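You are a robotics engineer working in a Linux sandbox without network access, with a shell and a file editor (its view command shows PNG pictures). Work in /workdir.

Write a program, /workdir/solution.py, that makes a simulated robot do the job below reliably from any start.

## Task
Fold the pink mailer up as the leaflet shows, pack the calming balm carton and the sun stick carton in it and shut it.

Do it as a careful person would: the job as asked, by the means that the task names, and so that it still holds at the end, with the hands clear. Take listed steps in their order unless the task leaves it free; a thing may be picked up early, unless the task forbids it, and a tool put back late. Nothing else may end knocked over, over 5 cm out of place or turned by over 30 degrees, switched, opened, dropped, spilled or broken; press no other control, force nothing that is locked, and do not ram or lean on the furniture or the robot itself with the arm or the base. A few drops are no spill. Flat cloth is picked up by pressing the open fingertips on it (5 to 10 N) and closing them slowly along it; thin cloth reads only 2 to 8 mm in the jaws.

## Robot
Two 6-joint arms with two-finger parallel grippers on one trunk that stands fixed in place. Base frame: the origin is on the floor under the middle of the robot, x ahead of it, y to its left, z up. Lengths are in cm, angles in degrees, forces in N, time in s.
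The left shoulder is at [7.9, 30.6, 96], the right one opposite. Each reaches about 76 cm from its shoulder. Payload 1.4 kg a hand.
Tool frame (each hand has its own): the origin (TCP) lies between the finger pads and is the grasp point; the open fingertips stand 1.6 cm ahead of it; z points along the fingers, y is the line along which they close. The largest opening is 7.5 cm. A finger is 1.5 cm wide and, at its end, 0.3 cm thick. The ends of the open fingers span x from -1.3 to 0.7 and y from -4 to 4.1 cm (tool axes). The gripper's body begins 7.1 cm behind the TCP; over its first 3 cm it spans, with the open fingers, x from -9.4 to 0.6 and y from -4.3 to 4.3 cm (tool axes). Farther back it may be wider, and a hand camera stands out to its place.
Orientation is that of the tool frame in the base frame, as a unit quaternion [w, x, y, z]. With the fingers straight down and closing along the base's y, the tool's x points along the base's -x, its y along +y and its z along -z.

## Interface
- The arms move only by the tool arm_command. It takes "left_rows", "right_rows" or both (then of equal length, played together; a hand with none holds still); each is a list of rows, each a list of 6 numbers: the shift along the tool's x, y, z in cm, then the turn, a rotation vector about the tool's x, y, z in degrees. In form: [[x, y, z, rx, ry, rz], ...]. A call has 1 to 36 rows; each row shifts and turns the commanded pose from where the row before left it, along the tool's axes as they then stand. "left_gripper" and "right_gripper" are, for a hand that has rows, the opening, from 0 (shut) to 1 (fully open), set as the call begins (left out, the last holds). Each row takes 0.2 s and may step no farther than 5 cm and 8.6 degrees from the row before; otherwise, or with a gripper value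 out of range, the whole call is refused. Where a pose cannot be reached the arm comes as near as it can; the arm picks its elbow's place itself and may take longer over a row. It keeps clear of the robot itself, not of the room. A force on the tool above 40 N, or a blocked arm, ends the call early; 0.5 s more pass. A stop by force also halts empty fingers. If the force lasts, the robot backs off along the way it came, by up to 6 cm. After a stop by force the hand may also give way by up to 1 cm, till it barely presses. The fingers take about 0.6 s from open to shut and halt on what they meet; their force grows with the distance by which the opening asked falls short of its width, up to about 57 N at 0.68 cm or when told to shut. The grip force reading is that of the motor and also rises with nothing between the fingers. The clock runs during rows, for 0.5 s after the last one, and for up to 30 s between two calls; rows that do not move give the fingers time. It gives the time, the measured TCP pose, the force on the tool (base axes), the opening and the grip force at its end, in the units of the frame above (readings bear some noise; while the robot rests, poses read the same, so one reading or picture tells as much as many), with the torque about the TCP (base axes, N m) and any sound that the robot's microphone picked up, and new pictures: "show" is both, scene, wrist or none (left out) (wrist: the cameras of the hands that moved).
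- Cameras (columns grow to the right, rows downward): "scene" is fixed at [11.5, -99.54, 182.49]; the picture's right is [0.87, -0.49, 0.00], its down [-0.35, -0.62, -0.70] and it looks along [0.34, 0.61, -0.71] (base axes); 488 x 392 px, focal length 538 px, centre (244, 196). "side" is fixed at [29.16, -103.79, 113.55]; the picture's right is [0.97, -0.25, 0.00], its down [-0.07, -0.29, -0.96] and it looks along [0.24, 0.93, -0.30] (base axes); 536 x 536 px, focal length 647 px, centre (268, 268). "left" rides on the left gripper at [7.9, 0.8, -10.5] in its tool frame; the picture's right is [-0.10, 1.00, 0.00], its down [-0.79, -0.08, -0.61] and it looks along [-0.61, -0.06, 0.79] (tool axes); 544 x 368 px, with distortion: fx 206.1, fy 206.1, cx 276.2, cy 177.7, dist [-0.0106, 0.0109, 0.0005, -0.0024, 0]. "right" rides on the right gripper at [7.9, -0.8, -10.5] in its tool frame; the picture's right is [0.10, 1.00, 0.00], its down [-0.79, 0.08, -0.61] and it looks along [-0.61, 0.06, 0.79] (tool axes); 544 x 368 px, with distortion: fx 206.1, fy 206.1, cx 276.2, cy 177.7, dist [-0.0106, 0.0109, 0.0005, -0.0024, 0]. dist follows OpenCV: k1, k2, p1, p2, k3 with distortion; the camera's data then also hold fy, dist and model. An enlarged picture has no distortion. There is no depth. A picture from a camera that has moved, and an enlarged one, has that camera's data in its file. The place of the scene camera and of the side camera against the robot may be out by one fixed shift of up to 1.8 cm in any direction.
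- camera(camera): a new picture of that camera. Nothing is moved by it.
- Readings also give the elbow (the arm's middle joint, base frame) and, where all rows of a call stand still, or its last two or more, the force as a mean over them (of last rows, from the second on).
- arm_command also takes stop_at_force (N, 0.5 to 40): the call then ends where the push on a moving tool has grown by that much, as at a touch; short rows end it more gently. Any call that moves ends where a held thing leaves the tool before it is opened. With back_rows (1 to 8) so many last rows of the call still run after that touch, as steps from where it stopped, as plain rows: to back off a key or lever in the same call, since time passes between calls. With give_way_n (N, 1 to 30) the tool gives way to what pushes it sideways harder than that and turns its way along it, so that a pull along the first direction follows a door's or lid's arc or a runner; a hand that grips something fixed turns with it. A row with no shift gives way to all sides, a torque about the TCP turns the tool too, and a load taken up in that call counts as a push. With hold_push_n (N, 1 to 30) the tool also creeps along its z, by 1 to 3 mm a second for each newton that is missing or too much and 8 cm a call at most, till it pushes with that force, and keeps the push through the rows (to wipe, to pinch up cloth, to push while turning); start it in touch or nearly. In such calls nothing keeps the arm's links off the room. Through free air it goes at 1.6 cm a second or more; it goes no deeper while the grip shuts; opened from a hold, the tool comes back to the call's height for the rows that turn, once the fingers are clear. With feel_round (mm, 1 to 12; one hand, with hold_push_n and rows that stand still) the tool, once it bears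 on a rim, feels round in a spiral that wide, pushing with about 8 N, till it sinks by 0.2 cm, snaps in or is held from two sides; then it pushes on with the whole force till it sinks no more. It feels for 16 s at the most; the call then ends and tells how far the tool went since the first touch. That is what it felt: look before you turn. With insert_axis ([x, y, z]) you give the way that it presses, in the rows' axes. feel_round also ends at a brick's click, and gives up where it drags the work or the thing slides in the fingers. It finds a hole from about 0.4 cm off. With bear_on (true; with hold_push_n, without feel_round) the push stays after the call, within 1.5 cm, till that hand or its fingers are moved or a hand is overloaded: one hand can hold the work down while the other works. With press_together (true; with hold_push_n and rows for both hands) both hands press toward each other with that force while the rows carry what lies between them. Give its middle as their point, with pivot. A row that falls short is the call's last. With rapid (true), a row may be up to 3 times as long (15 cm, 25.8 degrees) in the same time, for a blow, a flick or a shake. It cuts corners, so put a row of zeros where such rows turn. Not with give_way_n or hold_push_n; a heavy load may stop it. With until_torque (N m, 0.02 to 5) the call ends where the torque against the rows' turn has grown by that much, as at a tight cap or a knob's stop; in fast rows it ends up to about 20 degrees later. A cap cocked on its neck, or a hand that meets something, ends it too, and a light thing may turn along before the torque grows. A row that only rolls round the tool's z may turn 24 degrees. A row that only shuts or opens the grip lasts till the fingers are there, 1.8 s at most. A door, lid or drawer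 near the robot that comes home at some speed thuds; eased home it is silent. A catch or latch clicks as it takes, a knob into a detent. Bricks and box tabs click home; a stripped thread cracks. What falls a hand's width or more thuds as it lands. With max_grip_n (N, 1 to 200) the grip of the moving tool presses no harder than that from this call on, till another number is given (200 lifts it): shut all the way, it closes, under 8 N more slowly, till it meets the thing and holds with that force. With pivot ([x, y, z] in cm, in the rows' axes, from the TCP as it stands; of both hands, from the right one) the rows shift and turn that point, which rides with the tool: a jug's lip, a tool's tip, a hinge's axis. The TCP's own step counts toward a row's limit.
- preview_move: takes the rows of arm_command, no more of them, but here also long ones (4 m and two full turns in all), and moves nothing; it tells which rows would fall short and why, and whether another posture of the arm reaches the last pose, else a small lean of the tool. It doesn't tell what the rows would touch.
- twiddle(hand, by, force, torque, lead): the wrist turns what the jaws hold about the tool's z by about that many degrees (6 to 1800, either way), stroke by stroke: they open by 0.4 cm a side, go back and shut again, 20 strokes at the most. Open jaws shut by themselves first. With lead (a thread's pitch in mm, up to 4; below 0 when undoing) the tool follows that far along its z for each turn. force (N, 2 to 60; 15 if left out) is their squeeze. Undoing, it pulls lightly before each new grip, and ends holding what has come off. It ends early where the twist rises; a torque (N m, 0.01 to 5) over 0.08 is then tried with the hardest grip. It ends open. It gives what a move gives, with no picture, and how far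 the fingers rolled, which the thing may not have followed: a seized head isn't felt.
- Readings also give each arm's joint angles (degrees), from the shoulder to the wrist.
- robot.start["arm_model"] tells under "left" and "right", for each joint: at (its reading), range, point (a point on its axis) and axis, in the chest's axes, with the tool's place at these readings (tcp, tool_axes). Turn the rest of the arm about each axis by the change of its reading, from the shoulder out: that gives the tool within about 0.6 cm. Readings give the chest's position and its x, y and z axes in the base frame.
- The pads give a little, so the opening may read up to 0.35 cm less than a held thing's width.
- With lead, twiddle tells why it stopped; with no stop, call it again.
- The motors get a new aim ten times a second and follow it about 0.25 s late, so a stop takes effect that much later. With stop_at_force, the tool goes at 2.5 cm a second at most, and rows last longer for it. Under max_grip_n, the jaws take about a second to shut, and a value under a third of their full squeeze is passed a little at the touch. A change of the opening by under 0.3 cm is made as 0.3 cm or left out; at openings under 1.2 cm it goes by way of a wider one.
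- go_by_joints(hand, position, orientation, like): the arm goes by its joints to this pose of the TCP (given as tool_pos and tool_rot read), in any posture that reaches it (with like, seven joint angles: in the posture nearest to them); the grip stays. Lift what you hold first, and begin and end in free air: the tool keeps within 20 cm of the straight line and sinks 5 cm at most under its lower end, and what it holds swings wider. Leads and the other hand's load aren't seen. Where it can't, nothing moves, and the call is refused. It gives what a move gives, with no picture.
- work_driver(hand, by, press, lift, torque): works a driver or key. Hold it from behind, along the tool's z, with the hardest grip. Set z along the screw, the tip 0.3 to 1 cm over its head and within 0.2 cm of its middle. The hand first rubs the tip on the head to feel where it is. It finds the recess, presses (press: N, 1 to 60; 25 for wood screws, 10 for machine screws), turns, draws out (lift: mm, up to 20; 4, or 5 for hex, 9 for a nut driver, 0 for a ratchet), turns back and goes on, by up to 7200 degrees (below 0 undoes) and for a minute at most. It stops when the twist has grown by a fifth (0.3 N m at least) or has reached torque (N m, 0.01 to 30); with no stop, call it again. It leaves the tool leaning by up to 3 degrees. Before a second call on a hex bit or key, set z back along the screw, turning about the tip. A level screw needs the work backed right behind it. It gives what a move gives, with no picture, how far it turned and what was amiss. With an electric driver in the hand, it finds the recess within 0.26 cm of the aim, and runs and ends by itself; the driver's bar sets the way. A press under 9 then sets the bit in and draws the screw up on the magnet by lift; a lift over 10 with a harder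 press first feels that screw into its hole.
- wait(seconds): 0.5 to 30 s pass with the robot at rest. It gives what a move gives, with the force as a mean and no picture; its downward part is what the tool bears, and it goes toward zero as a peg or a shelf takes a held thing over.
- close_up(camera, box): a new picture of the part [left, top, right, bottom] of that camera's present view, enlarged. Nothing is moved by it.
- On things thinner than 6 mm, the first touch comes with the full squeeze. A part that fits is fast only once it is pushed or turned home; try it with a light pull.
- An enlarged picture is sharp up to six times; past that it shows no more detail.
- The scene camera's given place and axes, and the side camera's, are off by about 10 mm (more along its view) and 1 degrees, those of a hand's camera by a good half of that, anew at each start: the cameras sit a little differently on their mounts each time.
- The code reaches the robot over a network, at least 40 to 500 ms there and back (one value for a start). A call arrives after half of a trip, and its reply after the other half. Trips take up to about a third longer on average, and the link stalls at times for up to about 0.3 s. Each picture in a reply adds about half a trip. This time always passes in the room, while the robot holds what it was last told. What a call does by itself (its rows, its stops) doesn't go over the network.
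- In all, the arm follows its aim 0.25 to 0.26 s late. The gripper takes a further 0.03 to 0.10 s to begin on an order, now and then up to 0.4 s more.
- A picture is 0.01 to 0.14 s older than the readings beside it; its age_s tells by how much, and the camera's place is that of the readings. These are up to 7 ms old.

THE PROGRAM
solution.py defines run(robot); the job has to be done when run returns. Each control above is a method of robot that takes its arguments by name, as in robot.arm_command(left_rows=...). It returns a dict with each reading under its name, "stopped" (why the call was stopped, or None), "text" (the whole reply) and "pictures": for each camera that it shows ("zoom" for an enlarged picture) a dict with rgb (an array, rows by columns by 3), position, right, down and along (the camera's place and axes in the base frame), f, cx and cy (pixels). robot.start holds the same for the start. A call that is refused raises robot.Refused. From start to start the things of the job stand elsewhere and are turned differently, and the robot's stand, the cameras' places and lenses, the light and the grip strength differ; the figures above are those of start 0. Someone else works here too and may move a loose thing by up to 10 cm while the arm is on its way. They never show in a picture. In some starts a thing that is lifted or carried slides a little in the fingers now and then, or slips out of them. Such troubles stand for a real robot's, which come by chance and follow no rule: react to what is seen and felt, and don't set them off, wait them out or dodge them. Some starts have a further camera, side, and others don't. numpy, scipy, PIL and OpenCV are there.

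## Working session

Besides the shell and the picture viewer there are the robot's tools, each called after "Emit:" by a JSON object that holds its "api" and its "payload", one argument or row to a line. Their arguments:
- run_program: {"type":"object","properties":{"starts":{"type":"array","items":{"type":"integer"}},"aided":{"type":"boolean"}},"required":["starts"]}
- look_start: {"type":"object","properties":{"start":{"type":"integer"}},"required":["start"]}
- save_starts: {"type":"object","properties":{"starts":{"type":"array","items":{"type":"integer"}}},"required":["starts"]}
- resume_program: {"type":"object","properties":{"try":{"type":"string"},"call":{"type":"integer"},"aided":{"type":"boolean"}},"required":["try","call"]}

Start 0 reads:
time: 0.0
left_tool_pos: [30.36, 38.96, 95.02]
left_tool_rot: [-0.003, 0.0, 1.0, 0.005]
left_ft_force: [0.6, 0.2, 0.2]
left_moment: [0.01, 0.02, 0.01]
left_grip_width: 7.5
left_finger_force: 0.2
left_joint angles: [-17.0, 6.9, 0.0, 104.1, 69.1, 90.7, -17.0]
left_elbow: [10.89, 31.49, 122.2]
right_tool_pos: [24.0, -60.02, 95.36]
right_tool_rot: [-0.001, 0.0, 1.0, -0.008]
right_ft_force: [0.0, -0.5, -0.8]
right_moment: [0.0, 0.0, 0.01]
right_grip_width: 7.5
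right_finger_force: 0.0
right_joint angles: [-53.0, 22.3, 0.0, 83.9, 73.2, 90.6, -52.9]
right_elbow: [13.2, -39.6, 120.4]
chest position: [-0.0, 0.0, 96.01]
chest axes: [[1.0, 0.0, 0.0], [0.0, 1.0, 0.0], [0.0, 0.0, 1.0]]
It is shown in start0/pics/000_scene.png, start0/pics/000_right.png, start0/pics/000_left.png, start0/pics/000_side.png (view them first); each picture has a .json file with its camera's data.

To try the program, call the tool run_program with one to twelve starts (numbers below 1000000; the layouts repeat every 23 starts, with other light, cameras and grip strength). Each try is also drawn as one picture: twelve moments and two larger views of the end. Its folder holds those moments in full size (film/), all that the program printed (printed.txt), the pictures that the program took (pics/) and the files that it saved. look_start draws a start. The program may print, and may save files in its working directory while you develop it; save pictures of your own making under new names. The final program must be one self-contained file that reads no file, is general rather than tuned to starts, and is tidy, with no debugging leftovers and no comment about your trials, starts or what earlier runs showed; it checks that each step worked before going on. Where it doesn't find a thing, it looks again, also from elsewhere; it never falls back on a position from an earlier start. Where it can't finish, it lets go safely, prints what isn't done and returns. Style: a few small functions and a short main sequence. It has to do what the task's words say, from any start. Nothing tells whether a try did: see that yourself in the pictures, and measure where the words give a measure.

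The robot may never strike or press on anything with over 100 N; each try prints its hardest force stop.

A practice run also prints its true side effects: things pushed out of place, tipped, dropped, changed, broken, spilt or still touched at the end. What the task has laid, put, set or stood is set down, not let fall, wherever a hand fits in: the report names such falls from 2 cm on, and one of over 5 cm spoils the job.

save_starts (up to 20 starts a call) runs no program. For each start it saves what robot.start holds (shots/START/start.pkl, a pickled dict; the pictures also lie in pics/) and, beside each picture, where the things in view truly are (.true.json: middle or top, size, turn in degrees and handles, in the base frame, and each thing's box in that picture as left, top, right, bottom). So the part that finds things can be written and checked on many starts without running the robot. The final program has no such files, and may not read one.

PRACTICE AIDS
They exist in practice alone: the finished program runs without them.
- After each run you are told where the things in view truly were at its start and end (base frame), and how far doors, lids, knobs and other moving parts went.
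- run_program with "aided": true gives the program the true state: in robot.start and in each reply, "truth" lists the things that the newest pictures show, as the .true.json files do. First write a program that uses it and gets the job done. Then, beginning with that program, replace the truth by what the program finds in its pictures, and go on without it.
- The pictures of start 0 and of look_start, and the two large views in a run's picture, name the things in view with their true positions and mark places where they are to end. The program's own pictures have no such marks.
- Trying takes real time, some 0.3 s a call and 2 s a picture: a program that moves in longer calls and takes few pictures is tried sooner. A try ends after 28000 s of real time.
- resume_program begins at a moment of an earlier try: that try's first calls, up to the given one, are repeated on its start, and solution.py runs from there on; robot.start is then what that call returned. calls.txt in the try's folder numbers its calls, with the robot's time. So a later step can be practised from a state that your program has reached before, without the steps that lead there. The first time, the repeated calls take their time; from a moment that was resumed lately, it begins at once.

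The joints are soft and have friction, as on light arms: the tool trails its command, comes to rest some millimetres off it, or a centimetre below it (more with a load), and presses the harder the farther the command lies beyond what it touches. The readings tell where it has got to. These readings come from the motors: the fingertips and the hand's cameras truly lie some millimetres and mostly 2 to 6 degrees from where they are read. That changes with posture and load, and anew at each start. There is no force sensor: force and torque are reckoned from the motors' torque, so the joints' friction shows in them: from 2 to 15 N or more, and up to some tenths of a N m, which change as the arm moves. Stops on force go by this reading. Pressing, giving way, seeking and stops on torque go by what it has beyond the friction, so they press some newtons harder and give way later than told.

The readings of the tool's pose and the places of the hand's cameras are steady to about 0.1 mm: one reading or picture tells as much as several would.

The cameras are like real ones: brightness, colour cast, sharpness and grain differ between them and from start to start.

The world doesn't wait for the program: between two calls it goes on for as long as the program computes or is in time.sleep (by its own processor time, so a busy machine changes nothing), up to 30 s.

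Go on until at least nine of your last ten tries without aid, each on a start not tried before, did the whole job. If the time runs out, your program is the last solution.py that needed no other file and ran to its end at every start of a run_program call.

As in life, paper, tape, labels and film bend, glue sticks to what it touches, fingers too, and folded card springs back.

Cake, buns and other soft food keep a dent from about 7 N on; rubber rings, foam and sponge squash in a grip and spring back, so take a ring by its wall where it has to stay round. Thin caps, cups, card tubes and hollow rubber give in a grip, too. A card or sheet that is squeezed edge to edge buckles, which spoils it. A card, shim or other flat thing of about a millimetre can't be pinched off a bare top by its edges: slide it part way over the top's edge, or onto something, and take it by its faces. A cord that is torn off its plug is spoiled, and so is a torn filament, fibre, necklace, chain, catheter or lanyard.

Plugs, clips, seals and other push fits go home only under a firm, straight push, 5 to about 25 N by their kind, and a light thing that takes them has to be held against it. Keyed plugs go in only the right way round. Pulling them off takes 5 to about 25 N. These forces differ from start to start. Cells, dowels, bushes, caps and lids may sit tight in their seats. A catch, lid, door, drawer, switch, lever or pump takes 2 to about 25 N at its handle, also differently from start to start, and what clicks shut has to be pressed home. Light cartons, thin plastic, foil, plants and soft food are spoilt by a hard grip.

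```bash
cd /workdir; ls -laR . | head -50; cat start0/pics/*.json; nproc; free -g; python3 -c "import cv2, scipy, numpy; print(cv2.__version__, scipy.__version__, numpy.__version__)"
```

```text
.:
total 16
drwxr-xr-x  4 agent agent 4096 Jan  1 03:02 .
drwxr-xr-x 22 root  root  4096 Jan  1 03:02 ..
drwxr-xr-x  2 agent agent 4096 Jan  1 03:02 pics
drwxr-xr-x  3 agent agent 4096 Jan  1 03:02 start0

./pics:
total 8
drwxr-xr-x 2 agent agent 4096 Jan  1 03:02 .
drwxr-xr-x 4 agent agent 4096 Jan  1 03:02 ..

./start0:
total 12
drwxr-xr-x 3 agent agent 4096 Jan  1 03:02 .
drwxr-xr-x 4 agent agent 4096 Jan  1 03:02 ..
drwxr-xr-x 2 agent agent 4096 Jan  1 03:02 pics

./start0/pics:
total 1188
drwxr-xr-x 2 agent agent   4096 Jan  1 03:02 .
drwxr-xr-x 3 agent agent   4096 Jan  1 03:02 ..
-rw-r--r-- 1 agent agent    275 Jan  1  1970 000_left.json
-rw-r--r-- 1 agent agent 225010 Jan  1  1970 000_left.png
-rw-r--r-- 1 agent agent    276 Jan  1  1970 000_right.json
-rw-r--r-- 1 agent agent 244438 Jan  1  1970 000_right.png
-rw-r--r-- 1 agent agent    196 Jan  1  1970 000_scene.json
-rw-r--r-- 1 agent agent 291732 Jan  1  1970 000_scene.png
-rw-r--r-- 1 agent agent    198 Jan  1  1970 000_side.json
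-rw-r--r-- 1 agent agent 422585 Jan  1  1970 000_side.png
{"position": [22.49, 39.64, 105.56], "right": [0.0984, 0.9951, 0.0091], "down": [0.7906, -0.0838, 0.6066], "along": [0.6044, -0.0525, -0.795], "f": 206.1, "cx": 276.2, "cy": 177.7, "fy": 206.1, "dist": [-0.0106, 0.0109, 0.0005, -0.0024, 0], "model": "radial", "age_s": 0.044}{"position": [16.08, -60.63, 105.87], "right": [-0.0958, 0.9953, -0.0163], "down": [0.7885, 0.0858, 0.609], "along": [0.6075, 0.0455, -0.7931], "f": 206.1, "cx": 276.2, "cy": 177.7, "fy": 206.1, "dist": [-0.0106, 0.0109, 0.0005, -0.0024, 0], "model": "radial", "age_s": 0.044}{"position": [11.5, -99.54, 182.49], "right": [0.8731, -0.4876, 0.0], "down": [-0.3471, -0.6216, -0.7023], "along": [0.3424, 0.6131, -0.7119], "f": 538.5, "cx": 244.0, "cy": 196.0, "age_s": 0.055}{"position": [29.16, -103.79, 113.55], "right": [0.9692, -0.2464, 0.0], "down": [-0.0728, -0.2865, -0.9553], "along": [0.2354, 0.9259, -0.2956], "f": 647.2, "cx": 268.0, "cy": 268.0, "age_s": 0.036}2
               total        used        free      shared  buff/cache   available
Mem:               3           0           3           0           0           3
Swap:              0           0           0
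4.12.0 1.16.1 2.3.5
```

View /workdir/start0/pics/000_scene.png

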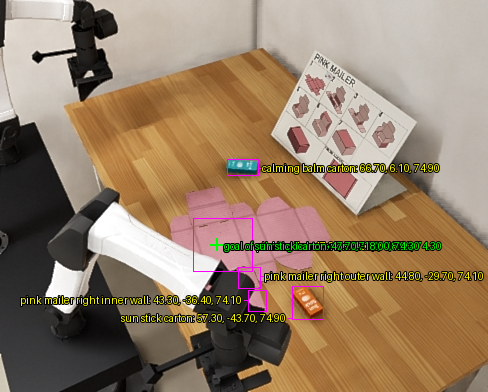

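View /workdir/start0/pics/000_side.png

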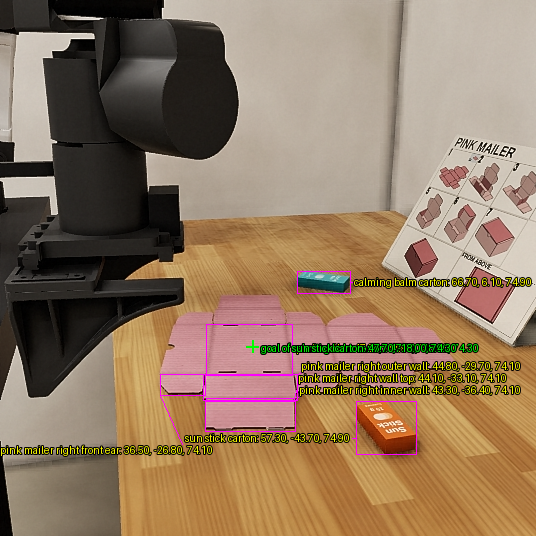

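View /workdir/start0/pics/000_left.png

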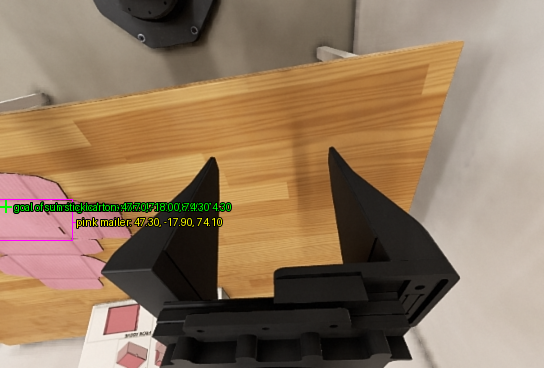

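View /workdir/start0/pics/000_right.png

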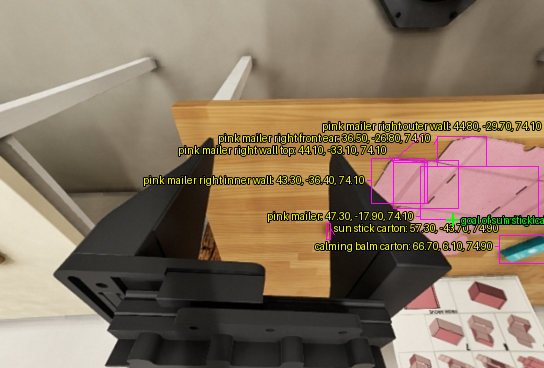

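Emit:
{"api": "save_starts", "payload": {
  "starts": [0,1,2,3,4,5,6,7,8,9,10,11,12,13,14,15,16,17,18,19]
}}

```text
shots/0: start.pkl, pics/000_scene.true.json, pics/000_right.true.json, pics/000_left.true.json, pics/000_side.true.json
shots/1: start.pkl, pics/000_scene.true.json, pics/000_right.true.json, pics/000_left.true.json, pics/000_side.true.json
shots/2: start.pkl, pics/000_scene.true.json, pics/000_right.true.json, pics/000_left.true.json, pics/000_side.true.json
shots/3: start.pkl, pics/000_scene.true.json, pics/000_right.true.json, pics/000_left.true.json, pics/000_side.true.json
shots/4: start.pkl, pics/000_scene.true.json, pics/000_right.true.json, pics/000_left.true.json, pics/000_side.true.json
shots/5: start.pkl, pics/000_scene.true.json, pics/000_right.true.json, pics/000_left.true.json, pics/000_side.true.json
shots/6: start.pkl, pics/000_scene.true.json, pics/000_right.true.json, pics/000_left.true.json, pics/000_side.true.json
shots/7: start.pkl, pics/000_scene.true.json, pics/000_right.true.json, pics/000_left.true.json, pics/000_side.true.json
shots/8: start.pkl, pics/000_scene.true.json, pics/000_right.true.json, pics/000_left.true.json, pics/000_side.true.json
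shots/9: start.pkl, pics/000_scene.true.json, pics/000_right.true.json, pics/000_left.true.json, pics/000_side.true.json
shots/10: start.pkl, pics/000_scene.true.json, pics/000_right.true.json, pics/000_left.true.json, pics/000_side.true.json
shots/11: start.pkl, pics/000_scene.true.json, pics/000_right.true.json, pics/000_left.true.json, pics/000_side.true.json
shots/12: start.pkl, pics/000_scene.true.json, pics/000_right.true.json, pics/000_left.true.json, pics/000_side.true.json
shots/13: start.pkl, pics/000_scene.true.json, pics/000_right.true.json, pics/000_left.true.json, pics/000_side.true.json
shots/14: start.pkl, pics/000_scene.true.json, pics/000_right.true.json, pics/000_left.true.json, pics/000_side.true.json
shots/15: start.pkl, pics/000_scene.true.json, pics/000_right.true.json, pics/000_left.true.json, pics/000_side.true.json
shots/16: start.pkl, pics/000_scene.true.json, pics/000_right.true.json, pics/000_left.true.json, pics/000_side.true.json
shots/17: start.pkl, pics/000_scene.true.json, pics/000_right.true.json, pics/000_left.true.json, pics/000_side.true.json
shots/18: start.pkl, pics/000_scene.true.json, pics/000_right.true.json, pics/000_left.true.json, pics/000_side.true.json
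shots/19: start.pkl, pics/000_scene.true.json, pics/000_right.true.json, pics/000_left.true.json, pics/000_side.true.json
```

Emit:
{"api": "save_starts", "payload": {
  "starts": [20,21,22,23,24,25]
}}

```text
shots/20: start.pkl, pics/000_scene.true.json, pics/000_right.true.json, pics/000_left.true.json, pics/000_side.true.json
shots/21: start.pkl, pics/000_scene.true.json, pics/000_right.true.json, pics/000_left.true.json, pics/000_side.true.json
shots/22: start.pkl, pics/000_scene.true.json, pics/000_right.true.json, pics/000_left.true.json, pics/000_side.true.json
shots/23: start.pkl, pics/000_scene.true.json, pics/000_right.true.json, pics/000_left.true.json, pics/000_side.true.json
shots/24: start.pkl, pics/000_scene.true.json, pics/000_right.true.json, pics/000_left.true.json, pics/000_side.true.json
shots/25: start.pkl, pics/000_scene.true.json, pics/000_right.true.json, pics/000_left.true.json, pics/000_side.true.json
```

```bash
cd /workdir; ls shots/0 shots/0/pics; cat shots/0/pics/000_scene.true.json | python3 -m json.tool --compact | head -c 6000; echo; python3 -c "
import pickle
s=pickle.load(open('shots/0/start.pkl','rb'))
for k,v in s.items():
    if k=='pictures':
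        for c,p in v.items(): print(c,{a:(b if a!='rgb' else b.shape) for a,b in p.items()})
    else: print(k,v)
"
```

```text
shots/0:
pics
start.pkl

shots/0/pics:
000_left.json
000_left.png
000_left.true.json
000_right.json
000_right.png
000_right.true.json
000_scene.json
000_scene.png
000_scene.true.json
000_side.json
000_side.png
000_side.true.json
{"time_s":0.0,"things":[{"name":"pink mailer","centre":[47.3,-17.9,74.1],"size":[17.6,11.3,0.3],"yaw":-102.0,"tilt":0,"foot_top_z":[74.0,74.3],"box":[193,218,252,271]},{"name":"calming balm carton","centre":[66.7,6.1,74.9],"size":[4.2,9.0,1.9],"yaw":-125.0,"tilt":0,"foot_top_z":[74.0,75.9],"box":[227,159,258,175]},{"name":"pink mailer inside","top":[47.7,-18.0,74.3],"size":[13.2,8.6],"yaw":-102.0},{"name":"sun stick carton","centre":[57.3,-43.7,74.9],"size":[3.6,7.5,1.9],"yaw":-177.0,"tilt":0,"foot_top_z":[74.0,75.9],"box":[292,286,323,319]},{"name":"pink mailer right inner wall","centre":[43.3,-36.4,74.1],"handles":[[42.8,-38.7,74.1]],"moves":"turns","axis":[-0.98,0.21,0.0],"pivot":[44.0,-33.4,74.1],"now":0.0,"shut_open":[90.0,0.0],"box":[248,290,266,311]},{"name":"pink mailer right wall top","centre":[44.1,-33.1,74.1],"moves":"turns","axis":[-0.98,0.21,0.0],"pivot":[44.1,-32.7,74.1],"now":0.0,"shut_open":[90.0,0.0]},{"name":"pink mailer right front ear","centre":[36.5,-26.8,74.1],"handles":[[36.5,-28.8,74.1]],"moves":"turns","axis":[-0.98,0.21,0.0],"pivot":[36.9,-24.3,74.1],"now":-0.0,"shut_open":[90.0,0.0]},{"name":"pink mailer right outer wall","centre":[44.8,-29.7,74.1],"moves":"turns","axis":[-0.98,0.21,0.0],"pivot":[45.5,-26.6,74.1],"now":-0.0,"shut_open":[90.0,0.0],"box":[238,267,260,288]}]}

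stopped None
text time: 0.0
left_tool_pos: [30.36, 38.96, 95.02]
left_tool_rot: [-0.003, 0.0, 1.0, 0.005]
left_ft_force: [0.6, 0.2, 0.2]
left_moment: [0.01, 0.02, 0.01]
left_grip_width: 7.5
left_finger_force: 0.2
left_joint angles: [-17.0, 6.9, 0.0, 104.1, 69.1, 90.7, -17.0]
left_elbow: [10.89, 31.49, 122.2]
right_tool_pos: [24.0, -60.02, 95.36]
right_tool_rot: [-0.001, 0.0, 1.0, -0.008]
right_ft_force: [0.0, -0.5, -0.8]
right_moment: [0.0, 0.0, 0.01]
right_grip_width: 7.5
right_finger_force: 0.0
right_joint angles: [-53.0, 22.3, 0.0, 83.9, 73.2, 90.6, -52.9]
right_elbow: [13.2, -39.6, 120.4]
chest position: [-0.0, 0.0, 96.01]
chest axes: [[1.0, 0.0, 0.0], [0.0, 1.0, 0.0], [0.0, 0.0, 1.0]]
time 0.0
left_tool_pos [30.36, 38.96, 95.02]
left_tool_rot [-0.003, 0.0, 1.0, 0.005]
left_ft_force [0.6, 0.2, 0.2]
left_moment [0.01, 0.02, 0.01]
left_grip_width 7.5
left_finger_force 0.2
left_joint angles [-17.0, 6.9, 0.0, 104.1, 69.1, 90.7, -17.0]
left_elbow [10.89, 31.49, 122.2]
right_tool_pos [24.0, -60.02, 95.36]
right_tool_rot [-0.001, 0.0, 1.0, -0.008]
right_ft_force [0.0, -0.5, -0.8]
right_moment [0.0, 0.0, 0.01]
right_grip_width 7.5
right_finger_force 0.0
right_joint angles [-53.0, 22.3, 0.0, 83.9, 73.2, 90.6, -52.9]
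right_elbow [13.2, -39.6, 120.4]
chest position [-0.0, 0.0, 96.01]
chest axes [[1.0, 0.0, 0.0], [0.0, 1.0, 0.0], [0.0, 0.0, 1.0]]
scene {'position': array([ 11.5 , -99.54, 182.49]), 'right': array([ 0.8731, -0.4876,  0.    ]), 'down': array([-0.3471, -0.6216, -0.7023]), 'along': array([ 0.3424,  0.6131, -0.7119]), 'f': 538.5, 'cx': 244.0, 'cy': 196.0, 'age_s': 0.055, 'rgb': (392, 488, 3)}
right {'position': array([ 16.08, -60.63, 105.87]), 'right': array([-0.0958,  0.9953, -0.0163]), 'down': array([0.7885, 0.0858, 0.609 ]), 'along': array([ 0.6075,  0.0455, -0.7931]), 'f': 206.1, 'cx': 276.2, 'cy': 177.7, 'fy': 206.1, 'dist': array([-0.0106,  0.0109,  0.0005, -0.0024,  0.    ]), 'model': 'radial', 'age_s': 0.044, 'rgb': (368, 544, 3)}
left {'position': array([ 22.49,  39.64, 105.56]), 'right': array([0.0984, 0.9951, 0.0091]), 'down': array([ 0.7906, -0.0838,  0.6066]), 'along': array([ 0.6044, -0.0525, -0.795 ]), 'f': 206.1, 'cx': 276.2, 'cy': 177.7, 'fy': 206.1, 'dist': array([-0.0106,  0.0109,  0.0005, -0.0024,  0.    ]), 'model': 'radial', 'age_s': 0.044, 'rgb': (368, 544, 3)}
side {'position': array([  29.16, -103.79,  113.55]), 'right': array([ 0.9692, -0.2464,  0.    ]), 'down': array([-0.0728, -0.2865, -0.9553]), 'along': array([ 0.2354,  0.9259, -0.2956]), 'f': 647.2, 'cx': 268.0, 'cy': 268.0, 'age_s': 0.036, 'rgb': (536, 536, 3)}
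arm_model {'left': {'at': [-16.96, 6.88, 0.0, 104.14, 69.12, 90.7, -16.96], 'range': [[-148.0, 173.0], [-88.0, 118.0], [0.0, 0.0], [2.0, 175.0], [-88.0, 88.0], [2.0, 178.0], [-118.0, 118.0]], 'point': [[6.0, 30.0, -4.09], [7.91, 30.58, 0.0], [7.91, 30.58, 0.0], [10.94, 31.5, 26.21], [34.87, 38.8, 23.02], [38.63, 39.95, 15.61], [34.83, 38.84, 12.09]], 'axis': [[0.0, 0.0, -1.0], [-0.2918, 0.9565, 0.0], [0.0, 0.0, 0.0], [-0.2918, 0.9565, 0.0], [-0.2918, 0.9565, 0.0], [0.9565, 0.2918, -0.0026], [0.0061, -0.011, 0.9999]], 'slides': [False, False, False, False, False, False, False], 'tcp': [30.35, 38.98, -0.98], 'tool_axes': [[-1.0, 0.0, 0.0061], [0.0, 0.9999, 0.011], [-0.0061, 0.011, -0.9999]]}, 'right': {'at': [-52.97, 22.29, 0.0, 83.9, 73.2, 90.64, -52.93], 'range': [[-148.0, 173.0], [-88.0, 118.0], [0.0, 0.0], [2.0, 175.0], [-88.0, 88.0], [2.0, 178.0], [-118.0, 118.0]], 'point': [[6.0, -30.0, -4.09], [7.21, -31.6, 0.0], [7.21, -31.6, 0.0], [13.24, -39.59, 24.43], [28.42, -59.71, 23.36], [30.84, -62.92, 16.0], [28.45, -59.82, 12.43]], 'axis': [[0.0, 0.0, 1.0], [0.7983, 0.6023, 0.0], [0.0, 0.0, 0.0], [0.7983, 0.6023, 0.0], [0.7983, 0.6023, 0.0], [-0.6023, 0.7982, -0.0107], [-0.0024, -0.0153, -0.9999]], 'slides': [False, False, False, False, False, False, False], 'tcp': [24.02, -60.02, -0.66], 'tool_axes': [[-1.0, 0.0007, 0.0024], [0.0007, 0.9999, -0.0153], [-0.0024, -0.0153, -0.9999]]}}
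```

```bash
cd /workdir; python3 -c "
import json,pickle,glob
for i in range(26):
    s=pickle.load(open(f'shots/{i}/start.pkl','rb'))
    th={}
    for f in glob.glob(f'shots/{i}/pics/*.true.json'):
        for t in json.load(open(f))['things']: th[t['name']]=t
    print(i, list(s['pictures']), s['left_tool_pos'], s['right_tool_pos'], s['chest position'], s['pictures']['scene']['position'])
    for n,t in th.items():
        if 'size' in t: print('    ',n,t.get('centre',t.get('top')),t['size'],t['yaw'])
    print('    ',[n for n,t in th.items() if 'size' not in t])
"
```

```text
0 ['scene', 'right', 'left', 'side'] [30.36, 38.96, 95.02] [24.0, -60.02, 95.36] [-0.0, 0.0, 96.01] [ 11.5  -99.54 182.49]
     pink mailer [47.3, -17.9, 74.1] [17.6, 11.3, 0.3] -102.0
     calming balm carton [66.7, 6.1, 74.9] [4.2, 9.0, 1.9] -125.0
     pink mailer inside [47.7, -18.0, 74.3] [13.2, 8.6] -102.0
     sun stick carton [57.3, -43.7, 74.9] [3.6, 7.5, 1.9] -177.0
     ['pink mailer right inner wall', 'pink mailer right wall top', 'pink mailer right front ear', 'pink mailer right outer wall']
1 ['scene', 'right', 'left', 'side'] [32.54, 8.17, 95.21] [21.57, -51.08, 100.64] [-0.0, -0.01, 95.99] [ 36.04 -74.55 157.58]
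     pink mailer [50.6, -15.2, 74.1] [17.6, 11.3, 0.3] -16.0
     calming balm carton [47.9, 23.8, 74.9] [4.2, 9.0, 1.9] -126.0
     pink mailer inside [50.7, -14.8, 74.3] [13.2, 8.6] -16.0
     sun stick carton [54.6, -43.5, 74.9] [3.6, 7.5, 1.9] -178.0
     ['pink mailer left lid wing', 'pink mailer left back ear', 'pink mailer left inner wall', 'pink mailer left wall top', 'pink mailer left outer wall', 'pink mailer lid', 'pink mailer back wall', 'pink mailer tuck flap', 'pink mailer left front ear', 'pink mailer right lid wing', 'pink mailer front wall', 'pink mailer right back ear']
2 ['scene', 'right', 'left', 'side'] [32.16, 9.06, 95.33] [31.91, -53.25, 95.31] [-0.02, -0.01, 96.0] [ 32.57  43.87 163.1 ]
     pink mailer [41.9, 2.6, 74.1] [17.6, 11.3, 0.3] -139.0
     calming balm carton [40.3, 26.8, 74.9] [4.2, 9.0, 1.9] 79.0
     pink mailer inside [42.2, 2.3, 74.3] [13.2, 8.6] -139.0
     sun stick carton [48.9, -41.9, 74.9] [3.6, 7.5, 1.9] -174.0
     ['pink mailer front wall', 'pink mailer right front ear', 'pink mailer left front ear', 'pink mailer right outer wall', 'pink mailer right wall top', 'pink mailer left outer wall', 'pink mailer right inner wall', 'pink mailer back wall', 'pink mailer left wall top', 'pink mailer right back ear', 'pink mailer left inner wall', 'pink mailer left back ear']
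3 ['scene', 'right', 'left', 'side'] [21.37, 50.5, 101.85] [27.32, -1.86, 95.21] [-0.01, 0.01, 95.99] [ 10.4  -90.52 154.58]
     pink mailer [42.1, 7.6, 74.1] [17.6, 11.3, 0.3] -155.0
     calming balm carton [61.2, 44.0, 74.9] [4.2, 9.0, 1.9] -21.0
     pink mailer inside [42.3, 7.2, 74.3] [13.2, 8.6] -155.0
     sun stick carton [27.8, -12.2, 74.9] [3.6, 7.5, 1.9] -175.0
     ['pink mailer right inner wall', 'pink mailer right wall top', 'pink mailer right outer wall', 'pink mailer right back ear', 'pink mailer right front ear', 'pink mailer right lid wing', 'pink mailer back wall', 'pink mailer front wall', 'pink mailer lid', 'pink mailer left back ear', 'pink mailer tuck flap', 'pink mailer left outer wall']
4 ['scene', 'right', 'left', 'side'] [33.97, 20.33, 95.25] [36.71, -46.69, 95.11] [-0.0, 0.02, 96.0] [ 36.38 -54.47 166.36]
     pink mailer [45.9, 9.2, 74.1] [17.6, 11.3, 0.3] -5.0
     calming balm carton [32.3, 39.5, 74.9] [4.2, 9.0, 1.9] -28.0
     pink mailer inside [45.9, 9.6, 74.3] [13.2, 8.6] -5.0
     sun stick carton [54.7, -21.1, 74.9] [3.6, 7.5, 1.9] -112.0
     ['pink mailer left back ear', 'pink mailer left lid wing', 'pink mailer left outer wall', 'pink mailer left wall top', 'pink mailer left inner wall', 'pink mailer back wall', 'pink mailer lid', 'pink mailer left front ear', 'pink mailer tuck flap', 'pink mailer front wall', 'pink mailer right back ear', 'pink mailer right lid wing']
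5 ['scene', 'right', 'left', 'side'] [33.68, 29.76, 99.62] [30.56, -38.37, 94.98] [-0.0, -0.02, 96.01] [ 10.58  68.35 152.28]
     pink mailer [47.1, 16.5, 74.1] [17.6, 11.3, 0.3] -56.0
     calming balm carton [41.2, 46.6, 74.9] [4.2, 9.0, 1.9] -137.0
     pink mailer inside [47.4, 16.7, 74.3] [13.2, 8.6] -56.0
     sun stick carton [50.8, -9.3, 74.9] [3.6, 7.5, 1.9] 66.0
     ['pink mailer left inner wall', 'pink mailer left wall top', 'pink mailer left outer wall', 'pink mailer left front ear', 'pink mailer left back ear', 'pink mailer front wall', 'pink mailer back wall', 'pink mailer left lid wing', 'pink mailer lid', 'pink mailer right front ear', 'pink mailer right outer wall', 'pink mailer right back ear']
6 ['scene', 'right', 'left', 'side'] [27.75, 44.71, 95.28] [33.66, -21.07, 95.19] [0.0, -0.02, 95.99] [ 84.66 -34.09 150.92]
     pink mailer [32.9, -3.2, 74.1] [17.6, 11.3, 0.3] -94.0
     calming balm carton [49.3, 18.1, 74.9] [4.2, 9.0, 1.9] 89.0
     pink mailer inside [33.3, -3.2, 74.3] [13.2, 8.6] -94.0
     sun stick carton [48.3, -26.5, 74.9] [3.6, 7.5, 1.9] -84.0
     ['pink mailer right inner wall', 'pink mailer right wall top', 'pink mailer right outer wall', 'pink mailer right back ear', 'pink mailer right front ear', 'pink mailer right lid wing', 'pink mailer back wall', 'pink mailer front wall', 'pink mailer lid', 'pink mailer tuck flap', 'pink mailer left back ear', 'pink mailer left inner wall']
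7 ['scene', 'right', 'left', 'side'] [28.99, 42.24, 95.14] [31.8, -23.36, 101.94] [0.0, 0.01, 96.0] [ 19.84  51.11 166.32]
     pink mailer [51.2, -10.1, 74.1] [17.6, 11.3, 0.3] 158.0
     calming balm carton [60.9, 24.0, 74.9] [4.2, 9.0, 1.9] 162.0
     pink mailer inside [51.0, -10.5, 74.3] [13.2, 8.6] 158.0
     sun stick carton [44.1, -44.7, 74.9] [3.6, 7.5, 1.9] -150.0
     ['pink mailer right lid wing', 'pink mailer right back ear', 'pink mailer lid', 'pink mailer tuck flap', 'pink mailer back wall', 'pink mailer right outer wall', 'pink mailer right wall top', 'pink mailer right inner wall', 'pink mailer left lid wing', 'pink mailer left back ear', 'pink mailer right front ear', 'pink mailer front wall']
8 ['scene', 'right', 'left', 'side'] [23.52, 49.59, 97.24] [28.42, -43.15, 100.65] [-0.02, 0.0, 96.01] [ 46.95  69.79 159.12]
     pink mailer [39.6, 6.8, 74.1] [17.6, 11.3, 0.3] -107.0
     calming balm carton [56.4, 37.8, 74.9] [4.2, 9.0, 1.9] -48.0
     pink mailer inside [40.0, 6.6, 74.3] [13.2, 8.6] -107.0
     sun stick carton [53.2, -22.6, 74.9] [3.6, 7.5, 1.9] -118.0
     ['pink mailer left front ear', 'pink mailer left inner wall', 'pink mailer right inner wall', 'pink mailer left wall top', 'pink mailer left outer wall', 'pink mailer right wall top']
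9 ['scene', 'right', 'left', 'side'] [30.49, 13.51, 99.96] [31.29, -11.65, 97.5] [-0.0, -0.01, 96.01] [ 36.18 -70.   149.09]
     pink mailer [45.9, 5.0, 74.1] [17.6, 11.3, 0.3] -170.0
     calming balm carton [26.7, 29.9, 74.9] [4.2, 9.0, 1.9] -114.0
     pink mailer inside [46.0, 4.6, 74.3] [13.2, 8.6] -170.0
     sun stick carton [32.4, -22.4, 74.9] [3.6, 7.5, 1.9] -153.0
     ['pink mailer right lid wing', 'pink mailer right back ear', 'pink mailer right front ear', 'pink mailer right wall top', 'pink mailer right inner wall', 'pink mailer right outer wall', 'pink mailer lid', 'pink mailer back wall', 'pink mailer front wall', 'pink mailer tuck flap', 'pink mailer left lid wing', 'pink mailer left front ear']
10 ['scene', 'right', 'left', 'side'] [26.13, 46.45, 102.13] [25.21, -10.29, 102.24] [0.01, 0.01, 95.99] [ 45.03 -47.97 167.34]
     pink mailer [48.5, -1.3, 74.1] [17.6, 11.3, 0.3] -46.0
     calming balm carton [49.6, 35.8, 74.9] [4.2, 9.0, 1.9] -91.0
     pink mailer inside [48.8, -1.0, 74.3] [13.2, 8.6] -46.0
     sun stick carton [47.9, -31.0, 74.9] [3.6, 7.5, 1.9] 12.0
     ['pink mailer left front ear', 'pink mailer front wall', 'pink mailer left outer wall', 'pink mailer left wall top', 'pink mailer right front ear', 'pink mailer left inner wall', 'pink mailer right outer wall', 'pink mailer left back ear', 'pink mailer back wall', 'pink mailer right wall top']
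11 ['scene', 'right', 'left', 'side'] [27.67, 44.57, 101.57] [33.83, -20.45, 95.25] [0.02, -0.01, 95.98] [  20.72 -102.46  162.45]
     pink mailer [45.9, -5.5, 74.1] [17.6, 11.3, 0.3] -165.0
     calming balm carton [54.1, 27.4, 74.9] [4.2, 9.0, 1.9] -15.0
     pink mailer inside [46.0, -5.9, 74.3] [13.2, 8.6] -165.0
     sun stick carton [30.7, -30.5, 74.9] [3.6, 7.5, 1.9] 38.0
     ['pink mailer right back ear', 'pink mailer right lid wing', 'pink mailer right wall top', 'pink mailer right inner wall', 'pink mailer right outer wall', 'pink mailer back wall', 'pink mailer lid', 'pink mailer right front ear', 'pink mailer tuck flap', 'pink mailer front wall', 'pink mailer left lid wing', 'pink mailer left back ear']
12 ['scene', 'right', 'left', 'side'] [22.57, 49.96, 102.43] [27.11, -3.8, 99.62] [-0.01, -0.01, 96.01] [ -11.45 -119.52  171.32]
     pink mailer [35.8, 9.5, 74.1] [17.6, 11.3, 0.3] -95.0
     calming balm carton [51.1, 34.7, 74.9] [4.2, 9.0, 1.9] -69.0
     pink mailer inside [36.2, 9.5, 74.3] [13.2, 8.6] -95.0
     sun stick carton [46.0, -22.2, 74.9] [3.6, 7.5, 1.9] 49.0
     ['pink mailer right front ear', 'pink mailer right outer wall', 'pink mailer right wall top', 'pink mailer right inner wall', 'pink mailer front wall', 'pink mailer right back ear', 'pink mailer back wall', 'pink mailer left front ear', 'pink mailer right lid wing', 'pink mailer left outer wall', 'pink mailer lid', 'pink mailer left inner wall']
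13 ['scene', 'right', 'left', 'side'] [28.25, 43.64, 95.17] [24.05, -48.78, 99.6] [0.0, 0.01, 95.98] [ 72.76 -76.33 136.3 ]
     pink mailer [38.0, -6.7, 74.1] [17.6, 11.3, 0.3] -104.0
     calming balm carton [44.3, 21.7, 74.9] [4.2, 9.0, 1.9] 158.0
     pink mailer inside [38.4, -6.8, 74.3] [13.2, 8.6] -104.0
     sun stick carton [53.9, -29.7, 74.9] [3.6, 7.5, 1.9] 46.0
     ['pink mailer right inner wall', 'pink mailer right wall top', 'pink mailer left inner wall', 'pink mailer right outer wall', 'pink mailer right front ear', 'pink mailer left wall top', 'pink mailer left front ear', 'pink mailer right back ear']
14 ['scene', 'right', 'left', 'side'] [35.36, 17.47, 95.28] [31.0, -12.19, 95.24] [-0.01, -0.02, 96.0] [ 23.58 -72.37 138.12]
     pink mailer [47.9, 2.0, 74.1] [17.6, 11.3, 0.3] 27.0
     calming balm carton [47.5, 35.8, 74.9] [4.2, 9.0, 1.9] -109.0
     pink mailer inside [47.7, 2.4, 74.3] [13.2, 8.6] 27.0
     sun stick carton [40.5, -36.7, 74.9] [3.6, 7.5, 1.9] -160.0
     ['pink mailer left inner wall', 'pink mailer lid', 'pink mailer left lid wing', 'pink mailer left wall top', 'pink mailer tuck flap', 'pink mailer left outer wall', 'pink mailer left front ear', 'pink mailer back wall', 'pink mailer left back ear', 'pink mailer right lid wing', 'pink mailer right back ear', 'pink mailer front wall']
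15 ['scene', 'right', 'left', 'side'] [29.28, 26.36, 102.88] [29.24, -40.98, 98.6] [0.01, 0.01, 96.01] [ 31.54 -56.08 158.88]
     pink mailer [35.7, 7.8, 74.1] [17.6, 11.3, 0.3] -95.0
     calming balm carton [44.4, 42.8, 74.9] [4.2, 9.0, 1.9] -148.0
     pink mailer inside [36.1, 7.8, 74.3] [13.2, 8.6] -95.0
     sun stick carton [66.2, -12.6, 74.9] [3.6, 7.5, 1.9] 64.0
     ['pink mailer left front ear', 'pink mailer left inner wall', 'pink mailer left wall top', 'pink mailer left outer wall', 'pink mailer front wall', 'pink mailer left back ear', 'pink mailer back wall', 'pink mailer right inner wall', 'pink mailer left lid wing', 'pink mailer right front ear', 'pink mailer right wall top', 'pink mailer right outer wall']
16 ['scene', 'right', 'left', 'side'] [31.39, 10.04, 95.31] [32.53, -52.75, 95.42] [0.0, 0.0, 96.0] [-104.1  -108.87  211.99]
     pink mailer [42.3, 0.9, 74.1] [17.6, 11.3, 0.3] -85.0
     calming balm carton [46.6, 33.6, 74.9] [4.2, 9.0, 1.9] -32.0
     pink mailer inside [42.7, 1.0, 74.3] [13.2, 8.6] -85.0
     sun stick carton [61.8, -38.6, 74.9] [3.6, 7.5, 1.9] 4.0
     ['pink mailer left front ear', 'pink mailer front wall', 'pink mailer left outer wall', 'pink mailer left wall top', 'pink mailer left inner wall', 'pink mailer left back ear', 'pink mailer right front ear', 'pink mailer back wall', 'pink mailer right outer wall', 'pink mailer right wall top', 'pink mailer right back ear', 'pink mailer left lid wing']
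17 ['scene', 'right', 'left', 'side'] [26.88, 4.66, 95.32] [34.6, -19.01, 95.24] [-0.01, 0.0, 95.99] [ 23.81 -99.13 167.68]
     pink mailer [49.0, -9.5, 74.1] [17.6, 11.3, 0.3] 19.0
     calming balm carton [30.7, 24.9, 74.9] [4.2, 9.0, 1.9] -146.0
     pink mailer inside [48.9, -9.1, 74.3] [13.2, 8.6] 19.0
     sun stick carton [43.5, -36.8, 74.9] [3.6, 7.5, 1.9] 50.0
     ['pink mailer left wall top', 'pink mailer left inner wall', 'pink mailer left outer wall', 'pink mailer left lid wing', 'pink mailer left front ear', 'pink mailer left back ear', 'pink mailer lid', 'pink mailer tuck flap', 'pink mailer front wall', 'pink mailer back wall', 'pink mailer right lid wing', 'pink mailer right front ear']
18 ['scene', 'right', 'left', 'side'] [34.01, 51.01, 95.35] [34.37, -19.43, 95.24] [-0.01, 0.01, 96.01] [ -7.69  52.05 163.07]
     pink mailer [33.7, -5.7, 74.1] [17.6, 11.3, 0.3] -137.0
     calming balm carton [32.8, 38.7, 74.9] [4.2, 9.0, 1.9] 3.0
     pink mailer inside [34.0, -5.9, 74.3] [13.2, 8.6] -137.0
     sun stick carton [31.4, -30.9, 74.9] [3.6, 7.5, 1.9] 64.0
     ['pink mailer right back ear', 'pink mailer right lid wing', 'pink mailer back wall', 'pink mailer right outer wall', 'pink mailer lid', 'pink mailer right wall top', 'pink mailer right inner wall', 'pink mailer tuck flap', 'pink mailer right front ear', 'pink mailer left back ear', 'pink mailer left lid wing', 'pink mailer front wall']
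19 ['scene', 'right', 'left', 'side'] [35.1, 17.47, 95.24] [30.71, -13.02, 99.03] [0.01, -0.0, 96.01] [ -5.51 -80.88 170.33]
     pink mailer [52.7, -2.4, 74.1] [17.6, 11.3, 0.3] 67.0
     calming balm carton [37.0, 26.8, 74.9] [4.2, 9.0, 1.9] 88.0
     pink mailer inside [52.3, -2.3, 74.3] [13.2, 8.6] 67.0
     sun stick carton [38.6, -30.3, 74.9] [3.6, 7.5, 1.9] 70.0
     ['pink mailer right lid wing', 'pink mailer tuck flap', 'pink mailer lid', 'pink mailer right back ear', 'pink mailer left lid wing', 'pink mailer left back ear', 'pink mailer back wall', 'pink mailer left inner wall', 'pink mailer left wall top', 'pink mailer left outer wall', 'pink mailer right outer wall', 'pink mailer right wall top']
20 ['scene', 'right', 'left', 'side'] [23.87, 49.43, 99.92] [28.14, -43.52, 99.65] [0.01, -0.0, 96.02] [ 30.44 -61.   162.6 ]
     pink mailer [55.3, 11.8, 74.1] [17.6, 11.3, 0.3] 146.0
     calming balm carton [54.3, 35.5, 74.9] [4.2, 9.0, 1.9] -167.0
     pink mailer inside [55.1, 11.4, 74.3] [13.2, 8.6] 146.0
     sun stick carton [67.6, -30.8, 74.9] [3.6, 7.5, 1.9] -123.0
     ['pink mailer right inner wall', 'pink mailer right wall top', 'pink mailer tuck flap']
21 ['scene', 'right', 'left', 'side'] [28.28, 57.2, 95.29] [26.96, -4.61, 95.24] [0.01, -0.0, 96.01] [ 67.49 -59.22 141.19]
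     pink mailer [33.1, 8.2, 74.1] [17.6, 11.3, 0.3] -102.0
     calming balm carton [50.4, 34.7, 74.9] [4.2, 9.0, 1.9] -177.0
     pink mailer inside [33.5, 8.1, 74.3] [13.2, 8.6] -102.0
     sun stick carton [37.8, -24.7, 74.9] [3.6, 7.5, 1.9] 82.0
     ['pink mailer right wall top', 'pink mailer right outer wall', 'pink mailer right inner wall', 'pink mailer right front ear', 'pink mailer right back ear', 'pink mailer front wall', 'pink mailer back wall', 'pink mailer right lid wing', 'pink mailer lid', 'pink mailer left front ear', 'pink mailer left outer wall', 'pink mailer left back ear']
22 ['scene', 'right', 'left', 'side'] [29.39, 15.84, 98.18] [31.32, -11.66, 95.29] [0.0, 0.0, 96.0] [ -16.15 -119.86  184.04]
     pink mailer [51.8, -2.1, 74.1] [17.6, 11.3, 0.3] 73.0
     calming balm carton [37.6, 39.4, 74.9] [4.2, 9.0, 1.9] -156.0
     pink mailer inside [51.4, -2.0, 74.3] [13.2, 8.6] 73.0
     sun stick carton [30.5, -26.5, 74.9] [3.6, 7.5, 1.9] -155.0
     ['pink mailer left lid wing', 'pink mailer left back ear', 'pink mailer right lid wing', 'pink mailer lid', 'pink mailer tuck flap', 'pink mailer left wall top', 'pink mailer left outer wall', 'pink mailer left inner wall', 'pink mailer back wall', 'pink mailer right back ear', 'pink mailer left front ear', 'pink mailer right outer wall']
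23 ['scene', 'right', 'left', 'side'] [30.1, 38.91, 95.0] [19.73, -52.14, 101.71] [-0.01, 0.01, 95.98] [ 29.97 -82.11 150.12]
     pink mailer [47.3, -17.9, 74.1] [17.6, 11.3, 0.3] -102.0
     calming balm carton [66.7, 6.1, 74.9] [4.2, 9.0, 1.9] -125.0
     pink mailer inside [47.7, -18.0, 74.3] [13.2, 8.6] -102.0
     sun stick carton [57.3, -43.7, 74.9] [3.6, 7.5, 1.9] -177.0
     ['pink mailer right inner wall', 'pink mailer right front ear', 'pink mailer right wall top', 'pink mailer right outer wall']
24 ['scene', 'right', 'left', 'side'] [29.38, 40.94, 95.15] [21.6, -51.17, 97.3] [-0.01, -0.01, 95.99] [ 31.76 -78.14 152.83]
     pink mailer [50.6, -15.2, 74.1] [17.6, 11.3, 0.3] -16.0
     calming balm carton [47.9, 23.8, 74.9] [4.2, 9.0, 1.9] -126.0
     pink mailer inside [50.7, -14.8, 74.3] [13.2, 8.6] -16.0
     sun stick carton [54.6, -43.5, 74.9] [3.6, 7.5, 1.9] -178.0
     ['pink mailer left front ear', 'pink mailer front wall']
25 ['scene', 'right', 'left', 'side'] [26.8, 45.85, 100.93] [35.39, -17.6, 95.27] [0.0, 0.01, 95.99] [ 31.2   53.76 165.14]
     pink mailer [41.9, 2.6, 74.1] [17.6, 11.3, 0.3] -139.0
     calming balm carton [40.3, 26.8, 74.9] [4.2, 9.0, 1.9] 79.0
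     pink mailer inside [42.2, 2.3, 74.3] [13.2, 8.6] -139.0
     sun stick carton [48.9, -41.9, 74.9] [3.6, 7.5, 1.9] -174.0
     ['pink mailer right back ear', 'pink mailer right lid wing', 'pink mailer right inner wall', 'pink mailer right wall top', 'pink mailer right outer wall', 'pink mailer back wall', 'pink mailer lid', 'pink mailer right front ear', 'pink mailer tuck flap', 'pink mailer front wall', 'pink mailer left lid wing', 'pink mailer left back ear']
```

```bash
cd /workdir; python3 -c "
import cv2,numpy as np
ims=[cv2.imread(f'shots/{i}/pics/000_scene.png') for i in range(24)]
print(set(i.shape for i in ims))
ims=[cv2.resize(i,(488,392)) for i in ims]
for k in range(2):
  cv2.imwrite(f'm{k}.png',np.vstack([np.hstack(ims[k*12+r*4:k*12+r*4+4]) for r in range(3)]))
"
```

```text
{(392, 488, 3)}
```

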